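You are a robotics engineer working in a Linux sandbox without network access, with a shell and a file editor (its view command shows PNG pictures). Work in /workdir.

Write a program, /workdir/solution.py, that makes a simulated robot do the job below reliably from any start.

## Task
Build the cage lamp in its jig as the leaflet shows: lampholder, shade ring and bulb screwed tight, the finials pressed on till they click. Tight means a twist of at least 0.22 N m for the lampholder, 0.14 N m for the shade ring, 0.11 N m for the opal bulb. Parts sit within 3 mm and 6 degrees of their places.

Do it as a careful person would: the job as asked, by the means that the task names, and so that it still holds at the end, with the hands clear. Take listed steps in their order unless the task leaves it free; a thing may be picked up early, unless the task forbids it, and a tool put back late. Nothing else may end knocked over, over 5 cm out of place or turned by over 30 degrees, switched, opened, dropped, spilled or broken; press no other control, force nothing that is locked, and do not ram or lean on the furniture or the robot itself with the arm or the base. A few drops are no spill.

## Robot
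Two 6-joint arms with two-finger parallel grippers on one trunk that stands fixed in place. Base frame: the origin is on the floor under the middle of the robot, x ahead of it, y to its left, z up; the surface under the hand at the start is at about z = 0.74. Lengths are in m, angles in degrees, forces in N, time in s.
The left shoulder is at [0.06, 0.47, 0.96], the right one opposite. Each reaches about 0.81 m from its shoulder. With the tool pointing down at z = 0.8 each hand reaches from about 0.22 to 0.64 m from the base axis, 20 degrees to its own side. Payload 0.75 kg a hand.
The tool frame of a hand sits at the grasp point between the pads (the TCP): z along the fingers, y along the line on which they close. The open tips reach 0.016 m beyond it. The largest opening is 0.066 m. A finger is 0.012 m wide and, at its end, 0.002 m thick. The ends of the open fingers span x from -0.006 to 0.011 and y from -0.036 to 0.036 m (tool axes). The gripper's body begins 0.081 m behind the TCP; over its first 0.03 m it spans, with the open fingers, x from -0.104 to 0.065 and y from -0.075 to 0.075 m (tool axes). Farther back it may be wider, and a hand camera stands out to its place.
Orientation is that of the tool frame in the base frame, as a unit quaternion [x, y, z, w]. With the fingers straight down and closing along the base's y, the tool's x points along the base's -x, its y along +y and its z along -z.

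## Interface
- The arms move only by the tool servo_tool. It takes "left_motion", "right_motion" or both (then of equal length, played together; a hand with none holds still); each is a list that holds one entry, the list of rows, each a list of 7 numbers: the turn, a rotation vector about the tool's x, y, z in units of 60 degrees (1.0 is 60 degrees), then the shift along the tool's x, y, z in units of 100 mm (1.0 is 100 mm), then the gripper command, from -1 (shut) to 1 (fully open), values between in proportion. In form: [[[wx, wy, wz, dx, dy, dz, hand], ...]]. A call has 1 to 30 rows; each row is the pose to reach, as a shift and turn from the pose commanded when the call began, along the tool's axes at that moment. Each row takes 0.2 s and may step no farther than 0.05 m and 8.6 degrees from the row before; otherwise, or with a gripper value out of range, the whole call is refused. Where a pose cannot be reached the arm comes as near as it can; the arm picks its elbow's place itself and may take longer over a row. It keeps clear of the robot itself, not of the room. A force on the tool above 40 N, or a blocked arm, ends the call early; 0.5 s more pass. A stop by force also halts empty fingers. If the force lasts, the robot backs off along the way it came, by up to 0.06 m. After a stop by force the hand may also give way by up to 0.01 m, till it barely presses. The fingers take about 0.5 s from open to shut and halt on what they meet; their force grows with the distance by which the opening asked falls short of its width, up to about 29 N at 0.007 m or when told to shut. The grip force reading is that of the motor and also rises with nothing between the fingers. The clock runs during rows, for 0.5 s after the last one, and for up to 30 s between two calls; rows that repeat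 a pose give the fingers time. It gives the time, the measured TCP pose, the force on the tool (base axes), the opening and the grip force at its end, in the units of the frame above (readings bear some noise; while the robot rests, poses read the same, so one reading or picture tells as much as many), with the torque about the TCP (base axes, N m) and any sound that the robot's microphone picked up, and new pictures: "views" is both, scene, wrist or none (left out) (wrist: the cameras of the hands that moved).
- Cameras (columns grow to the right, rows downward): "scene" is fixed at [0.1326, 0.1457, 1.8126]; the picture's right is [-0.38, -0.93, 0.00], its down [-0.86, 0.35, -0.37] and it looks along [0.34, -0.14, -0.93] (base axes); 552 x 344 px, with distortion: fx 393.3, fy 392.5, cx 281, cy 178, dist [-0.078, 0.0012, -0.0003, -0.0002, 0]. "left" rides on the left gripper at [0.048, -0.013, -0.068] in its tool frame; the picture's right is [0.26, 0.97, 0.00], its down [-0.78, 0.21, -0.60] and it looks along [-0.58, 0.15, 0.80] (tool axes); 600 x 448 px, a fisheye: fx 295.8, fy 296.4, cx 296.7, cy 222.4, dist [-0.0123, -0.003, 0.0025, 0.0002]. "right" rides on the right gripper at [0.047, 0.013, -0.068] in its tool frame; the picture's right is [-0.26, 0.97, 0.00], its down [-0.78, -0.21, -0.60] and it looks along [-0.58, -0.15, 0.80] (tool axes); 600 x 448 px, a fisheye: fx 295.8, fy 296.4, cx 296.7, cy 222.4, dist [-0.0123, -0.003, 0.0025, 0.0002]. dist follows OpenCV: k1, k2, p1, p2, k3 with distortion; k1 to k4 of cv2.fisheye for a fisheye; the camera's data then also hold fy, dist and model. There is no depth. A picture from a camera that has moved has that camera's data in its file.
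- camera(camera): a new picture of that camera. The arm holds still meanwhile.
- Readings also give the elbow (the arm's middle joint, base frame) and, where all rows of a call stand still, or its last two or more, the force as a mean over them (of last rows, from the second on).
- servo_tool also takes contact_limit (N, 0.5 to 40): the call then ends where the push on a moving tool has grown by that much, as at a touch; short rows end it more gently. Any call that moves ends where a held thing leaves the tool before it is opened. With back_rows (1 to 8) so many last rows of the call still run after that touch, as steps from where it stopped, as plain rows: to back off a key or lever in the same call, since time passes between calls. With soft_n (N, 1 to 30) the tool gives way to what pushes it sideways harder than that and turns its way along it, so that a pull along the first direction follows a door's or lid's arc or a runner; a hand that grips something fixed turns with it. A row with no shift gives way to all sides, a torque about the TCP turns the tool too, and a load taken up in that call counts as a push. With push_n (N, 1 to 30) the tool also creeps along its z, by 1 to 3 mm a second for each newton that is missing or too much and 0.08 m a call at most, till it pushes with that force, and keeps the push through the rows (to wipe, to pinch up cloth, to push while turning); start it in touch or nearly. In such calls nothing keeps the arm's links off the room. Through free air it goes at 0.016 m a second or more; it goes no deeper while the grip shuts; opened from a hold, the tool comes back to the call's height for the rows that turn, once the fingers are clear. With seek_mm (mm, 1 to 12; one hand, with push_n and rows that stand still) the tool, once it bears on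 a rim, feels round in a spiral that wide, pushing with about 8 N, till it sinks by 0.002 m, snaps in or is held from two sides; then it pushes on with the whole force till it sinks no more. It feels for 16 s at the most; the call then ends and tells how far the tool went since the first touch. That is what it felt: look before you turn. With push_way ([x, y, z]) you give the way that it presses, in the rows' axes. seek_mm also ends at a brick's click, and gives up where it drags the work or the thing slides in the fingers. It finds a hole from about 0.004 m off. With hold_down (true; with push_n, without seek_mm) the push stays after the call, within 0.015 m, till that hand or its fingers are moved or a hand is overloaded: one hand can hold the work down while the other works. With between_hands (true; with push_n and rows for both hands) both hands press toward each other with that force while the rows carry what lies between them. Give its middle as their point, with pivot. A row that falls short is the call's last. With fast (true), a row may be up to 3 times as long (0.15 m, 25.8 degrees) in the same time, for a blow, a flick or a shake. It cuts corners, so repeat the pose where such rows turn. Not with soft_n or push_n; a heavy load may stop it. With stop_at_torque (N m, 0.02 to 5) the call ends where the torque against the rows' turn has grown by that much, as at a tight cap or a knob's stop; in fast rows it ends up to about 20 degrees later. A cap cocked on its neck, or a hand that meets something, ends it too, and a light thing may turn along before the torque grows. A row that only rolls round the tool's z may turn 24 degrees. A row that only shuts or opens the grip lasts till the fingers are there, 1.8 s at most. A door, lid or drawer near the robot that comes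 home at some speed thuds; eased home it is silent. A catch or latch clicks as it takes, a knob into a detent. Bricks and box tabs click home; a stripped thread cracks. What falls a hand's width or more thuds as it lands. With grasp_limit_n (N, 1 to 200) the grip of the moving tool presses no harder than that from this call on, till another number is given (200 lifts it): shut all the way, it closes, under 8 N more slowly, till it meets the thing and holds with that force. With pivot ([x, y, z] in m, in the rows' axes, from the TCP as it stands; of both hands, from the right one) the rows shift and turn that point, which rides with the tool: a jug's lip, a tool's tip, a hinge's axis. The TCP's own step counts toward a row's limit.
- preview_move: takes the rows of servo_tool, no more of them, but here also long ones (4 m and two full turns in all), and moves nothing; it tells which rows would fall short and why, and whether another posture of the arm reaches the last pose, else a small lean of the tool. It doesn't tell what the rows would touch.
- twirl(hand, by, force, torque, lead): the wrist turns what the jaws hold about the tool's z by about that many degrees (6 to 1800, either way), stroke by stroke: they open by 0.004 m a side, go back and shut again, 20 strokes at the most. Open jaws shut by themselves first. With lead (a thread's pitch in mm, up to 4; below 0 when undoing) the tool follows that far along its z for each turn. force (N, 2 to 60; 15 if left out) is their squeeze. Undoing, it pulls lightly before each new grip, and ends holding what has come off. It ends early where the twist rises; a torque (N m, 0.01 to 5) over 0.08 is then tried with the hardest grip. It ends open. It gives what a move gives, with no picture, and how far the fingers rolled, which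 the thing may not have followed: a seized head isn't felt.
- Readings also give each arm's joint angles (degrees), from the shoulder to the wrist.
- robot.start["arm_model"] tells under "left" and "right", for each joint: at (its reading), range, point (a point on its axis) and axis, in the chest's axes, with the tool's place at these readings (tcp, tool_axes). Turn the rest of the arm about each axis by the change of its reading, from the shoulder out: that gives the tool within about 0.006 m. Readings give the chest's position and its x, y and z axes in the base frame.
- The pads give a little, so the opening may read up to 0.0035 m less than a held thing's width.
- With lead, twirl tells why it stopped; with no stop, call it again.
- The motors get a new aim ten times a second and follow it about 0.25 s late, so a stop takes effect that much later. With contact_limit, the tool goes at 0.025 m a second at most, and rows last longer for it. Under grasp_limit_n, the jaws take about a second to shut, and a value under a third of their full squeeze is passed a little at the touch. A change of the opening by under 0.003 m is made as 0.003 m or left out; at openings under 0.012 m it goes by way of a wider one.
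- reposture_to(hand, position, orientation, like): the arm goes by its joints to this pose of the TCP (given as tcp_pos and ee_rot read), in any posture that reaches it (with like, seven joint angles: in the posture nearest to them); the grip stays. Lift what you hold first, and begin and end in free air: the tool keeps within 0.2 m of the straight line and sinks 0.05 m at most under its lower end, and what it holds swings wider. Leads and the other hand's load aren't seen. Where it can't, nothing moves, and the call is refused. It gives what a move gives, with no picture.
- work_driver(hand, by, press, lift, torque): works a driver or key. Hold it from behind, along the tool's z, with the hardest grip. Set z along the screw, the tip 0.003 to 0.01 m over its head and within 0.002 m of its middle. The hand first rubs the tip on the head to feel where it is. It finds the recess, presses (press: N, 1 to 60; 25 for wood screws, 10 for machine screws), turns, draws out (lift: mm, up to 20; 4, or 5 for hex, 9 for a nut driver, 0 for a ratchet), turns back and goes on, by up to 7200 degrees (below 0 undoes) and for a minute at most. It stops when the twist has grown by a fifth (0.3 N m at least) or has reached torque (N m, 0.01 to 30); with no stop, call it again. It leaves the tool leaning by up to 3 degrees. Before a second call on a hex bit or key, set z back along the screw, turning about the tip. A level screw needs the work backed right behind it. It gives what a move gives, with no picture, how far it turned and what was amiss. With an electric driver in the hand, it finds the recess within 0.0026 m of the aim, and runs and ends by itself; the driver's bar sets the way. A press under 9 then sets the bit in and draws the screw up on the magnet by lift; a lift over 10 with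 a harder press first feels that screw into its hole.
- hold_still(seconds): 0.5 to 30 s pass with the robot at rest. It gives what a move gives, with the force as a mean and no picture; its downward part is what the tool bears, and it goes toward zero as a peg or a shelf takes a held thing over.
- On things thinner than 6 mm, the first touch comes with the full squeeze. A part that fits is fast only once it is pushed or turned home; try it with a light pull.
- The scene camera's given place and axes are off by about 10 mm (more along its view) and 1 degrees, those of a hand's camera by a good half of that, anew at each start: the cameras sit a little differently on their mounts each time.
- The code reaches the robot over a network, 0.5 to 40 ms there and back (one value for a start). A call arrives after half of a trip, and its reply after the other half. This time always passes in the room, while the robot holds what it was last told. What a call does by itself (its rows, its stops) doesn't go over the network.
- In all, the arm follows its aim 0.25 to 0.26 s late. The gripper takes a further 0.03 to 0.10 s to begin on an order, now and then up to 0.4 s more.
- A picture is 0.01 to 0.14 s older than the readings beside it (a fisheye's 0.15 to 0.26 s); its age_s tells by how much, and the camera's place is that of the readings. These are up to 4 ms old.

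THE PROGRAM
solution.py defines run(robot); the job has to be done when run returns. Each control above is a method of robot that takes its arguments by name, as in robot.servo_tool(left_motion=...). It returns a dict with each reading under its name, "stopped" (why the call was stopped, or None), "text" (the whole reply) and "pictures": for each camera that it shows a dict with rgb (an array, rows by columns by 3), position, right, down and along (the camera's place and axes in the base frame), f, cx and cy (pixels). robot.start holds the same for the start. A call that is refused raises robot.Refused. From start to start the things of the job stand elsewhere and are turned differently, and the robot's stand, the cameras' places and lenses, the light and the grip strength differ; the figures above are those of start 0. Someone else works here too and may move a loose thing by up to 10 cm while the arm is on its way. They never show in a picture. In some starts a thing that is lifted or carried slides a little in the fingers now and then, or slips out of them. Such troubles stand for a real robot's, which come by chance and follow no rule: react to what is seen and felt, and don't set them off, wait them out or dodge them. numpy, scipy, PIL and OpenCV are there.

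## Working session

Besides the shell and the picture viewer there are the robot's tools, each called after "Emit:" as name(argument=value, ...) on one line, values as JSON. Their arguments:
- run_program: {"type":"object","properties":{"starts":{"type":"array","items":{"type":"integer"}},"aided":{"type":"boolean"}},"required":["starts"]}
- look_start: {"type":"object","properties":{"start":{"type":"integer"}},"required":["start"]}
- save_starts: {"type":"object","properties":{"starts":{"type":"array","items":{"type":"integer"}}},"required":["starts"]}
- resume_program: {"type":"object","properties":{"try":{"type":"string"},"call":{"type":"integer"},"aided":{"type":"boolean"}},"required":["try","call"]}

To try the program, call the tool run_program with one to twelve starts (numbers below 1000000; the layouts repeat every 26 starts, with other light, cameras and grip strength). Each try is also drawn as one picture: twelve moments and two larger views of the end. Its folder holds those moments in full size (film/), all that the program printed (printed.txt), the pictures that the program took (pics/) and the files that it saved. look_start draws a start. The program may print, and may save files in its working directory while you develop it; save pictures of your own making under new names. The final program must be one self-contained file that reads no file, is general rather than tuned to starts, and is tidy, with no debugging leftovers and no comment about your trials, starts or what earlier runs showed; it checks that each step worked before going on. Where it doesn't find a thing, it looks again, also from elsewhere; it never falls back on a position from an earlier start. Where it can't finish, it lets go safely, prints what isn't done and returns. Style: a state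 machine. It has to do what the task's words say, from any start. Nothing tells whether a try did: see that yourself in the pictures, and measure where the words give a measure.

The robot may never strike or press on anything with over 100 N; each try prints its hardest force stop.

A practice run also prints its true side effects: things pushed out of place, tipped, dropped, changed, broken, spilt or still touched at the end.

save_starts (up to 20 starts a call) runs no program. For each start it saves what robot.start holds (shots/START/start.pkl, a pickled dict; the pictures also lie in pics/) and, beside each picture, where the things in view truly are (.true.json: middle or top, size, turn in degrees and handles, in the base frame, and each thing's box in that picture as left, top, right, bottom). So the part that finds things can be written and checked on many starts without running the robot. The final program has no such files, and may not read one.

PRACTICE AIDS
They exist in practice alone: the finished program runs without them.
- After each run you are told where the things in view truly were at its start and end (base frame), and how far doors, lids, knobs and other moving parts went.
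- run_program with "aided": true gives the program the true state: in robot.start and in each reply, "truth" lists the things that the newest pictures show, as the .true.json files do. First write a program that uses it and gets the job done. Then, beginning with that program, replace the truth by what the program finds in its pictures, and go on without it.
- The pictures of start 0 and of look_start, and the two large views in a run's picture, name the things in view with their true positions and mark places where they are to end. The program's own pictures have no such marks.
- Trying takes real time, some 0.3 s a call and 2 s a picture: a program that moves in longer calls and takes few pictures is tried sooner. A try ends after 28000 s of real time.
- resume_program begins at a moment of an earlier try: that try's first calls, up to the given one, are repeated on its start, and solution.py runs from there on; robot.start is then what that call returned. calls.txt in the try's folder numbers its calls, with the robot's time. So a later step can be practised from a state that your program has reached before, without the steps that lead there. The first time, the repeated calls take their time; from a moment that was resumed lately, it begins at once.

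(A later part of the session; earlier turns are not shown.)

```bash
cd /workdir; cat src/f_plan.py src/g_parts.py; cat exp/rec.py
```

```text
# ---------------------------------------------------------------- planning

class Obstacles:
    """A floor, the robot's slab and a set of spheres, to keep other spheres away from."""

    SIGHT = 0.035

    def __init__(self, spheres, floor=TABLE):
        self.floor = floor
        sizes = BEAD * 1.5 ** np.ceil(np.log(np.maximum(spheres[:, 3] / BEAD, 1)) / np.log(1.5) - 0.2)
        self.groups = [(cKDTree(spheres[sizes == size, :3], leafsize=32, balanced_tree=False),
                        spheres[sizes == size, 3].max()) for size in np.unique(sizes)]

    def gaps(self, spheres, headroom=1.0):
        """The room around each sphere; of its height over the floor only one part in headroom counts."""
        centres, radii = spheres[..., :3], spheres[..., 3]
        gaps = np.minimum((centres[..., 2] - self.floor - radii) / headroom, self.SIGHT)
        gaps = np.minimum(gaps, norm(np.maximum(centres[..., ::2] - SLAB, 0), axis=-1) - radii)
        for tree, size in self.groups:
            reach = radii + size + self.SIGHT
            near = ((centres > tree.mins - reach[..., None]) & (centres < tree.maxes + reach[..., None])).all(-1)
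            for batch in (near & (radii < 0.01), near & (radii >= 0.01)):
                if batch.any():
                    found = tree.query(centres[batch], eps=0.05, distance_upper_bound=reach[batch].max())[0]
                    gaps[batch] = np.minimum(gaps[batch], found - size - radii[batch])
        return gaps

    def crowding(self, spheres):
        """A cost for each set of a hand's spheres: infinite if any of them has too little room."""
        radii = spheres[..., 3]
        room = self.gaps(spheres) - 0.0005 - 0.3 * np.minimum(radii, 0.025)
        cost = 2 * (np.clip(1 - room / np.minimum(0.02, 2 * radii), 0, 1) ** 2 * np.where(radii > 0.005, 1, 0.4)).max(-1)
        return np.where(room.min(-1) > 0, cost, np.inf)


def clearance(one, other):
    """The least gap between two sets of spheres."""
    return (cdist(one[:, :3], other[:, :3]) - one[:, 3:] - other[:, 3]).min()


def shortest(lengths):
    """The shortest way from node 0 to node 1."""
    total, after = lengths[:, 1].copy(), np.ones(len(lengths), int)
    total[1] = 0
    for _ in range(5):
        ways = lengths + total
        better = ways.min(1) < total
        total, after = np.where(better, ways.min(1), total), np.where(better, ways.argmin(1), after)
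    path = [0]
    while path[-1] != 1:
        path.append(after[path[-1]])
    return path


def route(arm, goal, obstacles, margin=0.022):
    """A short path of postures to the goal that keeps a margin, less so next to its ends.
    With the full margin, it also keeps a load over the table."""
    def gaps(postures):
        return obstacles.gaps(arm.spheres(postures), headroom=3)

    def brink(postures):
        return arm.cell.brink(chain(arm.side, postures)[2]) if arm.load else np.zeros(len(postures))

    def clear(a, b):
        path = np.linspace(a, b, int(travel(a, b) / 0.012) + 3)[1:-1]
        if margin > 0.02 and brink(path).max() > brink(ends).max() + 0.06:
            return False
        for part in (path[2::5], np.delete(path, np.s_[2::5], 0)):
            need = np.minimum((spare + 4 * margin * travel(part[:, None], ends)[..., None]).min(1), margin)
            if (gaps(part) < need).any():
                return False
        return True

    ends = np.array([arm.q, goal])
    spare = gaps(ends) - 0.002
    if clear(*ends):
        return ends[1:]
    tools = [arm.linkage.tool(q) for q in ends]
    for count in (30, 200):
        stops = [raised(backed(t, back), height) for t in tools
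                 for height, back in ((0.04, 0), (0.09, 0), (0.16, 0), (0.24, 0), (0, 0.06), (0.06, 0.06), (0.12, 0.12))]
        stops += [shifted(t, by) for t in tools for by in CHANCE.normal([0, 0, 0.06], 0.05, (count // 3, 3))]
        for share in CHANCE.uniform(-0.1, 1.1, count):
            t = shifted(between(*tools, share), CHANCE.normal([-0.04, 0, 0.1], 0.09))
            stops.append(turned(t, CHANCE.normal(0, 0.3, 3), t[:3, 3]))
        nodes = arm.linkage.joints(np.array(stops))
        mixes = nodes[CHANCE.integers(len(nodes), size=(2, count))]
        nodes = np.vstack([nodes, np.hstack([mixes[0, :, :3], ends[CHANCE.integers(2, size=count), 3:]]), mixes.mean(0)])
        nodes = nodes[np.isfinite(arm.strain(nodes))]
        nodes = np.vstack([ends, nodes[gaps(nodes).min(-1) > margin]])
        lengths, passed = travel(nodes[:, None], nodes) + 0.03 + 2 * brink(nodes), set()
        for _ in range(2 * count + 40):
            path = shortest(lengths)
            for i, j in zip(path, path[1:]):
                if (i, j) not in passed and not clear(nodes[i], nodes[j]):
                    lengths[i, j] = lengths[j, i] = 1e3
                    lengths[[i, j]] += 0.02
                    break
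                passed.add((i, j))
            else:
                return nodes[path[1:]]
    return None


def viewpoints(arm, points, obstacles, screens, far=0.15, dip=rad(28), beside=()):
    """Postures from which the arm's camera sees the points past the screens, best first and each
    with its cost. They look from other sides than the views beside."""
    count, centre = 2500, points.mean(0)
    lens = arm.linkage.lens()
    yaws, dips = CHANCE.uniform(-np.pi, np.pi, count), CHANCE.uniform(rad(8), rad(85), count)
    eyes = centre - far * CHANCE.uniform(1, 1.9, (count, 1)) * polar(np.cos(dips), yaws, -np.sin(dips))
    axes = tool_axes(yaws + CHANCE.normal(0, 0.25, count), np.pi / 2 - dips - CHANCE.uniform(0.1, 0.85, count))
    tools = np.concatenate([arm.tool[None], pose(eyes - axes @ lens[:3, 3], axes)])
    postures = np.vstack([arm.q, arm.linkage.joints(tools[1:])])
    cameras = tools @ lens
    sight = centre - cameras[:, :3, 3]
    costs = (0.4 * arm.strain(postures) + 1.2 * np.abs(np.log(norm(sight, axis=1) / far)) + 0.8 * travel(postures, arm.q)
             + 1.5 * (np.arcsin(-unit(sight)[:, 2]) - dip) ** 2 + 2 * (1 - (unit(sight) * cameras[:, :3, 2]).sum(1)))
    for view in beside:
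        alike = (unit(sight[:, :2]) @ unit((centre - view.eye)[:2])) ** 2
        costs += np.where((alike > 0.8) & (view.linkage is arm.linkage), np.inf, 1.2 * alike)
    costs[0] -= 0.3
    order = np.argsort(np.nan_to_num(costs, nan=np.inf))[:min(400, np.isfinite(costs).sum())]
    order = order[obstacles.gaps(arm.spheres(postures[order], OPEN), headroom=1.5).min(-1) > 0.02][:100]
    for k in order:
        rays = unit(apply(inverse(cameras[k]), points))
        lost = hidden(cameras[k, :3, 3], points, np.vstack([screens, placed(tools[k], fingers(OPEN))]), 0.008)
        costs[k] += 4 * (lost | (rays[:, 2] < 0.55) | (np.abs(rays[:, 1]) > 0.65)).mean()
    return [(costs[k], postures[k]) for k in sorted(order, key=costs.__getitem__)]


class Grips:
    """The ways to hold a kind of thing, as tool poses in its frame: a row for each style,
    and in it a copy for each turn that leaves the thing looking the same."""

    PAD = 0.003
    ANGLES = rad(np.r_[np.arange(-180, 180, 12), np.outer((1, -1), (30, 40, 44, 52, 56)).ravel()])

    def __init__(self, shape, turns, pinches):
        own = cKDTree(shape.beads)
        styles = []
        for point, axis, width, depth, cost in pinches:
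            across = unit(np.array(axis, float))
            down = unit(across * across[2] - UP)
            hand = hand_balls(opening_for(width / 1000))
            for angle in self.ANGLES if across[2] < 0.99 or turns == 1 else [0]:
                along = turn(across * angle) @ down
                axes = np.c_[np.cross(across, along), across, along]
                t = pose(np.array(point) / 1000 - axes @ [self.PAD, 0, depth / 1000], axes)
                way_in = np.vstack([placed(backed(t, back), hand) for back in np.linspace(0, STAND_OFF, 6)])
                shut = placed(t, fingers(width / 1000))
                if ((own.query(way_in[:, :3])[0] > BEAD + 1.15 * way_in[:, 3]).all()
                        and (own.query(shut[:, :3])[0] > 0.0005 + shut[:, 3]).all()):
                    styles.append((t, width / 1000, cost))
        poses, self.widths, self.costs = (np.array(column) for column in zip(*styles))
        self.turns = pose(axes=rot(2, 2 * np.pi * np.arange(turns) / turns))
        self.poses = self.turns @ poses[:, None]

    def including(self, hold, width):
        """These grips and one more style."""
        more = copy(self)
        more.poses = np.concatenate([self.poses, [self.turns @ hold]])
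        more.widths, more.costs = np.r_[self.widths, width], np.r_[self.costs, 0]
        return more

    def blindness(self, arm):
        """For each style, the share of the thing's foot that the fingers hide from the hand's camera."""
        holds, foot = self.poses[:, 0], np.outer(np.linspace(-0.02, 0.02, 5), UP)
        points = (foot - holds[:, None, :3, 3]) @ holds[:, :3, :3]
        lost = hidden(arm.linkage.lens()[:3, 3], points.reshape(-1, 3), fingers(self.widths.max()), 0.008)
        return lost.reshape(len(holds), -1).mean(1, keepdims=True)

    def costs_at(self, arm, place, lift, obstacles):
        """What it costs the arm to take the thing from a place or to leave it there, with each grip,
        if the thing has to rise by lift to come free."""
        tools = place @ self.poses
        stages = [tools, arm.before(tools), raised(tools, lift), arm.before(tools, 0.5)]
        postures = arm.linkage.joints(np.array(stages))
        costs = arm.strain(postures).max(0) + self.costs[:, None] / 2
        costs[(np.ptp(postures, axis=0) > 1.5).any(-1)] = np.inf
        for width in np.unique(self.widths):
            crowding = np.zeros(costs.shape)
            for stage in postures:
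                chosen = np.isfinite(costs + crowding) & (self.widths == width)[:, None]
                spheres = arm.spheres(stage[chosen], opening_for(width), loaded=False)
                crowding[chosen] = np.maximum(crowding[chosen], obstacles.crowding(spheres))
            costs += crowding
        return costs
# ------------------------------------------------------------------- parts

MAKESHIFT = 4  # A pinch of this cost will do to pick a part up, but not to fit it.


def round_pinches(width, *levels, yaws=(0,)):
    """Pinches across a round thing; a level is a height, a depth in the fingers and a cost."""
    return [((0, 0, height), polar(1, rad(yaw)), width, depth, cost) for height, depth, cost in levels for yaw in yaws]


def end_pinch(length, radius, depth):
    """A pinch from end to end, at a radius from the axis."""
    return [((-radius, 0, length / 2), (0.001, 0, 1), length, depth, MAKESHIFT)]


def hoop_pinches(width, angle, *depths):
    """Radial pinches of the hoop at an angle from an eye; a depth in the fingers comes with its cost."""
    return [(polar(76.3, rad(angle), 2.5), polar(sign, rad(angle)), width, depth, cost)
            for sign in (1, -1) for depth, cost in depths]


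def rib_pinches():
    """Pinches across a rib, the better the nearer to its foot; those with the very tips are for one that lies."""
    standing = [(1, 0.5, 5, 0), (2, 0.15, 5, 0.2), (2, 0.45, 5, 0.3), (2, 0.75, 5, 0.5),
                (3, 0.3, 5, 0.7), (3, 0.75, 5, 1), (4, 0.6, 5, 1.3)]
    lying = [(piece, share, 14, MAKESHIFT + extra)
             for piece, share, extra in ((0, 0.7, 1.5), (1, 0.5, 0.5), (2, 0.2, 0), (2, 0.75, 0), (3, 0.5, 1))]
    pinches = []
    for piece, share, depth, cost in standing + lying:
        start, end = RIB_PATH[piece:piece + 2]
        for axis, width in ((np.cross(end - start, (0, 1, 0)), 5), (np.array([0, 1, 0]), 4))[:1 if depth > 10 else 2]:
            pinches += [(start + share * (end - start), sign * axis, width, depth, cost) for sign in (1, -1)]
    return pinches


# For each kind of part: how many turns about its axis leave it looking the same, and where it is pinched.
HOLDS = {
    "cord grip": (6, round_pinches(14, (52, 3, 0), (68, 3, 0.6), yaws=(30,))
                  + round_pinches(16, (45, 11.5, MAKESHIFT), (65, 12.5, MAKESHIFT + 0.5))),
    "collar": (24, round_pinches(54, (9, 10, 0), (11, 11, 0.3))),
    "hub": (6, round_pinches(29, (34, 10, 0), (36, 11, 0.5), yaws=(0, 15, 30, 45))),
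    "lampholder": (24, round_pinches(38, (38, 4, 0), (28, 6, 0.2)) + end_pinch(56, 8, 4)),
    "sleeve": (24, round_pinches(44, (32, 4, 0)) + end_pinch(49, 20, 6)),
    "shade ring": (24, round_pinches(54, (8, 12, 0), (9.5, 12, 0.5))),
    "bulb": (24, round_pinches(51, (75, 2, 0)) + round_pinches(26, (13, 8, 1.5))
             + [((0, 0, 76), (0.95, 0, slant), 51, 7, 1) for slant in (0.31, -0.31)]),
    "rib": (1, rib_pinches()),
    "hoop": (6, hoop_pinches(21, 0, (9, 0), (12, 1), (15, 2)) + hoop_pinches(9, 30, (15, MAKESHIFT))),
    "finial": (24, round_pinches(15, (9, 12.5, 0), (10, 12.5, 0.5)) + end_pinch(16, 0, 12.5)),
}
RIB_HOMES = [pose((0.0198, 0.165 + 0.05 * k, 0.026), rot(1, rad(2.85))) for k in range(6)]
GRIP_HOME, BULB_HOME = pose((0.105, -0.195, 0.004)), pose((0.105, -0.381, 0.004))
RAISED = [box(-60, 60, -60, 60, 0, 33), box(70, 140, -420, -160, 0, 26), box(-10, 50, 135, 445, 0, 26),
          box(-165, 35, -395, -305, 0, 14)]
NOTHING = np.zeros((0, 4))

# Shares of a thing's outline that the pictures must show: to look no further, to find it, and to find it again close by.
PLAIN_TO_SEE, SURE, LIKELY = 0.62, 0.5, 0.38


def resting(name, shift):
    """The freedom of a thing that lies loose."""
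    if name in ("hoop", "rib", "cord grip", "bulb"):
        return freedom(shift, 2, 5, 0.001)
    return freedom(shift, spin=7)


def seated(thing):
    """The freedom of a part on its seat."""
    if thing.name == "rib":
        return np.hstack([swings(thing, thing.place[:3, 3], thing.place[:3, :3], (1, 1.5, 2.5)), freedom(0.0005, lift=0.001)])
    return freedom(0.001, 1.5, 3, 0.002)


def symmetry(name):
    return HOLDS[name][0] if name in HOLDS else 1


@cache
def shape_of(name):
    return SHAPES[name]()


@cache
def grips_of(name):
    return Grips(shape_of(name), *HOLDS[name])


class Thing:
    def __init__(self, name, place=None):
        self.name, self.place = name, place
        self.round = symmetry(name) > 6
        self.seat = None

    @property
    def shape(self):
        return shape_of(self.name)

    @property
    def grips(self):
        return grips_of(self.name)

    @property
    def middle(self):
        return apply(self.place, self.shape.middle)

    def sit_on(self, seat):
        """Takes the thing as fitted. A rib leans outward as far as its slot lets it."""
        self.seat, self.place = seat, seat.place @ pose(axes=rot(1, rad(1.1) * (self.name == "rib")))

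    def spheres(self, place=None):
        beads = apply(self.place if place is None else place, self.shape.beads)
        return np.c_[beads, np.full(len(beads), self.shape.bead)]
# ---- dev recorder (not part of the final program)
import re as _re, pickle as _pk, os as _os, glob as _gl, json as _js, time as _tm, traceback as _tb
np.set_printoptions(linewidth=200, suppress=True, precision=2)
_R = dict(state='', n=0, last=0, t=0.0, robot=None, job=None, reply=None, fits=0, index=[], log=None, truth=None)
class _Pickler(_pk.Pickler):
    def persistent_id(s, o):
        if isinstance(o, type) and globals().get(o.__name__) is o: return ('c', o.__name__)
        if o is _R['robot'] and o is not None: return ('r',)
class _Unpickler(_pk.Unpickler):
    def persistent_load(s, p): return globals()[p[1]] if p[0] == 'c' else _R['robot']
def _dump(o, f):
    with open(f, 'wb') as h: _Pickler(h, 4).dump(o)
def _load(f):
    with open(f, 'rb') as h: return _Unpickler(h).load()
View.__getstate__ = lambda s: {k: v for k, v in s.__dict__.items() if k not in ('rgb', 'free', 'tint')}
def _vset(s, d): s.__dict__.update(d); s.rgb = np.asarray(s.picture['rgb'], np.float32)
View.__setstate__ = _vset
def _log(*a):
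    if _R['log']: print(*a, file=_R['log'], flush=True)
def _f(v, k=1, d=1): return '[' + ' '.join('%.*f' % (d, x * k) for x in np.ravel(v)) + ']'
def _rel(job, arm):
    if not job.carries: return ''
    c = job.carry
    if c.arm is not arm: return ''
    try:
        t = (inverse(c.goal) @ arm.load.place) if arm.load else inverse(c.thing.place @ c.hold) @ arm.tool
        if arm.load: return 'seat' + _f(arm.load.place[:3, 3] - c.goal[:3, 3], 1e3) + _f(np.degrees(c.goal[:3, :3] @ rotvec(t[:3, :3])))
        return 'hold' + _f(t[:3, 3], 1e3) + _f(np.degrees(rotvec(t[:3, :3])))
    except Exception as e: return repr(e)
class _Robot:
    def __init__(s, r): s.r = r; s.start = r.start; s.Refused = r.Refused
    def __getattr__(s, name):
        f = getattr(s.r, name)
        def call(**k):
            r = f(**k); _R['n'] += 1
            if 'time_s' in r: _R.update(last=_R['n'], t=r['time_s'], reply=r)
            if r.get('truth'): _R['truth'] = r['truth']
            _R['pending'] = (name, k, r)
            if name == 'camera': _log('  %d camera %s' % (_R['n'], k.get('camera')))
            return r
        return call
_call0 = Cell.call
def _call(s, name, **k):
    r = _call0(s, name, **k)
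    sides = [a for a in s.arms if a.side + '_motion' in k or k.get('hand') == a.side]
    extra = ' '.join(l for l in r['text'].splitlines() if not l.startswith(('left_', 'right_', 'chest', 'time')))
    for a in sides or s.arms:
        _log('  %d %.1fs %s %s%s %s %s w%.1f F%s T%s g%.0f %s %s' % (_R['n'], r['time_s'], name[:5], a.side[0], len(k[a.side + '_motion'][0]) if a.side + '_motion' in k else '',
             ''.join('%s=%s ' % (x, y) for x, y in k.items() if x not in ('left_motion', 'right_motion', 'hand', 'position', 'orientation', 'like')), _rel(_R['job'], a), a.width * 1e3, _f(a.force, 1, 0), _f(a.torque, 1, 2), r[a.side + '_gripper_force'], r['stopped'] or '', _re.sub(r"\w+ joints allow a turn[^]]*]", "", extra)[:300]))
    job = _R['job']
    if job.carries and job.carry.thing.name in _R['cfg'].get('extra', ()) and _R['state'] in ('insert', 'press', 'probe', 'lower') and name == 'servo_tool':
        arms = [job.carry.arm.other] + [job.carry.arm] * (job.carry.thing.name == 'hoop')
        _dump(dict(cell=s, carry=job.carry, views=[s.look(a) for a in arms]), 'fit/%04d_x.pkl' % _R['last'])
    return r
Cell.call = _call
_measure0 = Cell.measure
def _measure(s, guesses, views, *a, **k):
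    fit = _measure0(s, guesses, views, *a, **k); _R['fits'] += 1
    name = 'fit/%04d_%d_%s.pkl' % (_R['n'], _R['fits'], guesses[0].things[0].name.replace(' ', ''))
    if len(views) < 8: _dump(dict(cell=s, guesses=[(t, g.ways) for g in guesses for t in g.things], groups=guesses, views=views, places=[fit.places[t] for g in guesses for t in g.things], drifts=fit.drifts, truth=_R['truth']), name)
    _log('  FIT', name[4:-4], len(views), ' | '.join(' '.join('%s %.2f/%d' % (t.name, fit.support[t], fit.seen[t]) for t in g.things) + (' d%s%s' % (_f(fit.places[g.things[0]][:3, 3] - g.things[0].place[:3, 3], 1e3), _f(np.degrees(rotvec(g.move[:3, :3])))) if g.ways.size else '')
         for g in guesses), 'drift', _f(fit.drifts, 1e3))
    return fit
Cell.measure = _measure
_SKIPPED = ('lampholder', 'sleeve', 'shade ring', 'bulb')
for _n in _SKIPPED: SHAPES['x' + _n] = SHAPES[_n]
def _probe(cell):
    open('/workdir/probe.pkl', 'w').close(); out = []; chance = np.random.default_rng(0)
    while len(out) < 260:
        arm = cell.arms[len(out) % 2]; g = SIDES[arm.side]
        a = pose([.40, -g * chance.uniform(-.2, .3), chance.choice([.76, .8, .9, 1.0, 1.1, 1.2])], tool_axes(chance.uniform(-np.pi, np.pi), chance.uniform(-.7, .9)))
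        b = shifted(a, [-.36, 0, 0]); q = backward(arm.side, np.array([between(a, b, x) for x in np.linspace(0, 1, 6)]))
        if not np.isfinite(arm.strain(q)).all() or np.ptp(q, axis=0).max() > 1.5: continue
        o = inverse(forward(arm.side, arm.aim))
        rows = [np.r_[rotvec((o @ t)[:3, :3]) / rad(60), (o @ t)[:3, 3] / .1, 1].tolist() for t in [between(a, b, x) for x in np.linspace(0, 1, 25)]]
        try: text = cell.robot.r.preview_move(**{arm.side + '_motion': [rows]})['text']
        except Exception as e: text = repr(e)
        out.append((arm.side, a, b, text))
    _pk.dump(out, open('/workdir/probe.pkl', 'wb'))
_step0 = Job.step
def _step(s, state):
    what = s.carry.thing.name if s.carries else ''
    name = 'ck/%04d_%02d_%s.pkl' % (_R['last'], len(_R['index']) % 100, state.__name__)
    _dump((s, state.__name__), name)
    r = _R['reply']; _R['index'].append((_os.path.abspath(name), state.__name__, _R['last'], _R['t'], np.r_[r['left_tcp_pos'], r['right_tcp_pos'], r['left_width'], r['right_width']]))
    _pk.dump(_R['index'], open('ck/index.pkl', 'wb'))
    _log('%s %s (call %d, %.0fs, cpu %.0f) wall %s' % (state.__name__.upper(), what, _R['last'], _R['t'], _tm.process_time(), _os.popen('date +%T').read().strip())); _R['state'] = state.__name__
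    if _R['cfg'].get('skip') and state.__name__ == 'choose' and len(s.cell.fitted) == 4:
        for n in _SKIPPED:
            for t in s.cell.named(n): t.name = 'x' + n
            seat = seats_for(n, s.cell.fitted)[0]; t = Thing(n, seat.place); t.seat = seat
            if n == 'lampholder':
                for a in s.cell.arms: s.cell.go_alone(a, posture(a.side, *PARK))
            s.cell.things.append(t)
    if state.__name__ == 'tidy' and _R['cfg'].get('probe') and not _os.path.exists('/workdir/probe.pkl'): _probe(s.cell)
    stop = _R['cfg'].get('stop')
    if stop and state.__name__ == stop[0] and (len(stop) < 2 or what == stop[1]) and (len(stop) < 3 or sum(t.name == what and t.seat is not None for t in s.cell.things) >= stop[2]): return None
    nxt = _step0(s, state)
    if state.__name__ in ('choose', 'tidy') and s.carries and nxt and nxt.__name__ == 'fetch':
        _log('  PLAN', ' + '.join('%s %s cost %.1f lean %d>%d' % (k.thing.name, k.arm.side, k.cost, np.degrees(np.arccos(-.99999*(k.thing.place @ k.hold)[2, 2])), np.degrees(np.arccos(-.99999*(k.goal @ k.hold)[2, 2]))) for k in s.carries))
    return nxt
Job.step = _step
_gauge0 = Cell.gauge_load
def _gauge(s, carry, *a):
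    _gauge0(s, carry, *a); _log('  GAUGED', _rel(_R['job'], carry.arm), 'doubt', _f(carry.doubt[:2], 1e3, 2))
Cell.gauge_load = _gauge
_learn0 = Arm.arrive
def _learn(s, goal):
    with open('learn.pkl', 'ab') as h: _pk.dump((s.side, s.load.name if s.load else '', goal, s.q, s.middle, _R['n']), h)
    _learn0(s, goal)
Arm.arrive = _learn
_stock0 = Cell.take_stock
def _stock(s, views, *a, **k):
    _dump(dict(cell=s, views=views), 'survey%d.pkl' % _R['n']); _stock0(s, views, *a, **k)
    _log('  STOCK', ' '.join('%s%s' % (t.name, _f(t.middle, 1e3, 0)) for t in s.things))
Cell.take_stock = _stock
_setback0 = Setback.__init__
def _setback(s, *a): _setback0(s, *a); _log('  SETBACK', *a)
Setback.__init__ = _setback
def run(robot):
    for d in ('ck', 'fit'): _os.makedirs(d, exist_ok=True)
    r = _R['robot'] = _Robot(robot); _R['log'] = open('log.txt', 'w'); _R['reply'] = st = robot.start
    _R['cfg'] = cfg = _js.loads(_CFG)
    if isinstance(cfg.get('skip'), list): cfg['skip'] = _START in cfg['skip']
    if cfg.get('skip'): globals()['STEM'] = ('cord grip', 'hub')
    try:
        if st['time_s'] > 0.5:
            now = np.r_[st['left_tcp_pos'], st['right_tcp_pos'], st['left_width'], st['right_width']]
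            rows = [row for f in sorted(_gl.glob('/workdir/runs/*/ck/index.pkl')) if cfg.get('try', '') in f for row in _pk.load(open(f, 'rb')) if row[1] in cfg.get('state', row[1])]
            row = min(rows, key=lambda row: round(norm(row[4] - now) * 1e3 + abs(row[3] - st['time_s']) * 0.1, 2))
            print('resume', row[0], row[3], st['time_s'], norm(row[4] - now)); _R.update(n=row[2], last=row[2], t=st['time_s'])
            job, state = _load(row[0]); _R['job'] = job
            for a in job.cell.arms: a.read(st)
            job.mishaps = (Setback, r.Refused, ValueError, IndexError)
            job.run(getattr(job, cfg.get('enter', state)))
        else:
            job = _R['job'] = Job(r); job.run(job.survey)
    except Exception:
        _log(_tb.format_exc()); print(_tb.format_exc()[-700:])
    print('ended at call', _R['n'], 'time %.0f' % _R['t'], 'fitted', sum(t.seat is not None for t in _R['job'].cell.things))
```

```bash
cd /workdir; ls runs | tail -12; cat runs/029*/printed.txt | cut -c1-160; grep -n -A40 '^GRASP hub' runs/027_start136/log.txt | cut -c1-190 | head -70
```

```text
025_start139
025_start145
025_start150
026_start132
026_start136
026_start138
026_start152
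027_start136
027_start79
028_start136
028_start79
029_start136
resume /workdir/runs/028_start136/ck/0104_33_bring.pkl 258.3 258.3 0.0001732050807568847
q0 [ 33.5  68.8  43.   19.2  18.7 -25. ] middle [ 0.02 -1.06 -0.52  0.03 -0.05  0.05]
aim 0 0 dq [-0.   -0.09] lead [0.   0.09] Fr 7 Fz -4 
aim -1 0 dq [-0.21  0.32] lead [-0.79 -0.32] Fr 21 Fz -10 
aim -2 0 dq [-0.31  0.28] lead [-1.69 -0.28] Fr 3 Fz -10 
aim -3 0 dq [-0.44  0.41] lead [-2.56 -0.41] Fr 24 Fz -17 
aim -3.5 -0.5 dq [-0.27 -0.72] lead [-3.23  0.22] Fr 13 Fz -17 
aim -4 -1 dq [-0.37 -0.74] lead [-3.63 -0.26] Fr 23 Fz -18 
aim -4.5 -1.5 dq [-0.48 -0.93] lead [-0.12  0.16] Fr -4 Fz -2 STOP in row 3 (righ
aim -5 -2 dq [-0.45 -1.11] lead [-0.2   0.38] Fr -7 Fz -2 STOP in row 3 (righ
aim -5.5 -1 dq [-0.62 -0.82] lead [-0.02 -0.04] Fr -5 Fz -2 STOP in row 3 (righ
aim -6 0 dq [-0.74  0.07] lead [-0.11  0.17] Fr -2 Fz -3 STOP in row 3 (righ
aim -6.5 1 dq [-0.99  1.3 ] lead [-0.09  0.13] Fr 2 Fz -3 STOP in row 3 (righ
aim -7 2 dq [-1.16  1.87] lead [-0.03  0.02] Fr 2 Fz -2 STOP in row 3 (righ
aim -7 3 dq [-2.09  3.37] lead [-0.   -0.01] Fr 1 Fz -2 STOP in row 3 (righ
aim -6 3 dq [-2.2   2.98] lead [-3.81  0.02] Fr 24 Fz -20 
follow -16 16 at 0.004 dq [-15.39  15.87] lead [-0.6   0.13] Fr -1 Fz -4 
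follow -16 16 at 0.009 dq [-15.38  16.04] lead [-0.62 -0.04] Fr 13 Fz -4 
follow -10 -3 at 0.008 dq [ 0.05 -0.56] lead [ 0.02 -0.06] Fr -0 Fz -3 STOP in row 7 (righ
follow -10 -3 at 0.02 dq [-0.04  0.2 ] lead [-0.13  0.12] Fr 6 Fz -4 STOP in row 4 (righ
follow -10 0 at 0.005 dq [-1.06 -0.19] lead [-0.1   0.12] Fr -4 Fz -2 STOP in row 11 (rig
reposture -16 16 stopped (right hand): the force on the tool passed its limit at 40 N (the readings are from after the stop); the commanded pose is now the meas
reposture -28 24 stopped (right hand): the force on the tool passed its limit at 40 N (the readings are from after the stop); the commanded pose is now the meas
ended at call 146 time 330 fitted 2
150:GRASP hub (call 98, 256s, cpu 56) wall 19:14:56
151-  100 259.4s servo r13  hold[2.6 -1.9 -0.2][0.2 0.5 0.3] w46.9 F[-2 -1 -0] T[0.09 -0.12 -0.20] g0  
152-  101 260.7s servo r4  hold[1.1 -0.3 -0.1][0.0 0.1 -0.0] w46.9 F[-0 0 -2] T[0.08 -0.18 -0.22] g0  
153-  102 261.7s servo r1 grasp_limit_n=200  hold[1.1 -0.5 -0.2][-0.1 0.2 -0.1] w29.6 F[0 1 1] T[0.17 -0.22 -0.19] g34  
154-  103 266.8s servo r27  seat[190.0 102.3 -54.5][0.2 3.0 70.8] w29.6 F[-7 -3 1] T[0.23 -0.23 -0.07] g32 stopped in row 23 (right hand): the force on the tool passed its limit at 40 N (the
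155-  104 267.6s repos r  seat[189.9 102.4 -54.5][0.3 3.0 71.0] w29.6 F[1 1 0] T[0.20 -0.23 -0.10] g33  stops so far: 1, the hardest at 40 N
156-  SETBACK the right arm stopped in row 23 (right hand): the force on the tool passed its limit at 40 N (the readings are from after the stop); the commanded pose is now the measured one
157-RECOVER hub (call 104, 268s, cpu 56) wall 19:15:13
158-REPLAN hub (call 104, 268s, cpu 56) wall 19:15:13
159-BRING hub (call 104, 268s, cpu 57) wall 19:15:14
160-  105 274.0s servo l26   w65.9 F[0 -0 -1] T[-0.03 -0.17 0.04] g0   stops so far: 1, the hardest at 40 N
161-  106 279.3s servo r26  seat[177.4 95.5 -52.9][-0.2 7.2 71.0] w29.6 F[-8 -4 2] T[0.26 -0.29 -0.07] g33 stopped in row 20 (right hand): the force on the tool passed its limit at 40 N (the
162-  107 280.1s repos r  seat[177.3 95.5 -52.9][-0.2 7.2 71.0] w29.6 F[1 2 -2] T[0.13 -0.31 -0.07] g33  stops so far: 2, the hardest at 40 N
163-  SETBACK the right arm stopped in row 20 (right hand): the force on the tool passed its limit at 40 N (the readings are from after the stop); the commanded pose is now the measured one
164-RECOVER hub (call 107, 280s, cpu 58) wall 19:15:42
165-REPLAN hub (call 107, 280s, cpu 58) wall 19:15:42
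166-BRING hub (call 107, 280s, cpu 58) wall 19:15:42
167-  108 283.1s servo r28  seat[169.9 93.3 -50.8][-0.2 10.8 71.8] w29.6 F[4 2 -1] T[-0.16 0.14 0.06] g33 stopped in row 5 (right hand): the force on the tool passed its limit at 40 N (the r
168-  109 283.9s repos r  seat[169.0 93.5 -51.8][-0.3 11.0 71.8] w29.6 F[-2 -0 -2] T[0.20 -0.24 -0.04] g33  stops so far: 3, the hardest at 40 N
169-  SETBACK the right arm stopped in row 5 (right hand): the force on the tool passed its limit at 40 N (the readings are from after the stop); the commanded pose is now the measured one
170-RECOVER hub (call 109, 284s, cpu 59) wall 19:15:51
171-REPLAN hub (call 109, 284s, cpu 59) wall 19:15:51
172-BRING hub (call 109, 284s, cpu 61) wall 19:15:53
173-  110 292.6s servo r28  seat[292.6 197.8 61.2][-10.9 2.3 -99.2] w29.6 F[13 8 -6] T[-0.13 0.09 0.08] g33   stops so far: 3, the hardest at 40 N
174-  111 295.3s servo r27  seat[282.2 203.3 73.3][-9.8 4.3 -93.1] w29.6 F[-9 -5 -0] T[0.05 0.02 -0.08] g32 stopped in row 11 (right hand): the force on the tool passed its limit at 40 N (th
175-  112 296.1s repos r  seat[281.9 203.0 72.8][-9.9 4.3 -93.0] w29.6 F[0 1 -3] T[0.08 -0.19 -0.22] g33  stops so far: 4, the hardest at 40 N
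176-  SETBACK the right arm stopped in row 11 (right hand): the force on the tool passed its limit at 40 N (the readings are from after the stop); the commanded pose is now the measured one
177-RECOVER hub (call 112, 296s, cpu 62) wall 19:16:19
178-REPLAN hub (call 112, 296s, cpu 62) wall 19:16:19
179-BRING hub (call 112, 296s, cpu 62) wall 19:16:20
180-  113 299.4s servo r24  seat[146.7 84.0 16.6][5.3 15.0 86.0] w29.6 F[-6 -4 -0] T[-0.15 0.12 0.16] g33 stopped in row 6 (right hand): the force on the tool passed its limit at 40 N (the r
181-  114 300.1s repos r  seat[145.9 84.2 14.9][5.1 15.1 86.2] w29.6 F[8 4 -3] T[-0.01 -0.03 0.00] g33  stops so far: 5, the hardest at 40 N
182-  SETBACK the right arm stopped in row 6 (right hand): the force on the tool passed its limit at 40 N (the readings are from after the stop); the commanded pose is now the measured one
183-RECOVER hub (call 114, 300s, cpu 64) wall 19:16:28
184-REPLAN hub (call 114, 300s, cpu 64) wall 19:16:28
185-BRING hub (call 114, 300s, cpu 64) wall 19:16:29
186-  115 307.7s servo r27  seat[136.5 80.7 30.9][2.2 18.5 78.6] w29.6 F[11 7 -4] T[-0.16 0.16 0.07] g33   stops so far: 5, the hardest at 40 N
187-  116 313.6s servo r27  seat[127.4 88.8 115.4][-0.8 12.2 64.0] w29.6 F[16 13 -3] T[-0.12 0.19 -0.04] g33   stops so far: 5, the hardest at 40 N
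188-  117 319.6s servo r27  seat[-3.1 0.0 60.6][0.1 0.7 -0.0] w29.6 F[-0 -1 -4] T[0.19 0.11 0.12] g33   stops so far: 5, the hardest at 40 N
189-ALIGN hub (call 117, 320s, cpu 65) wall 19:17:11
```

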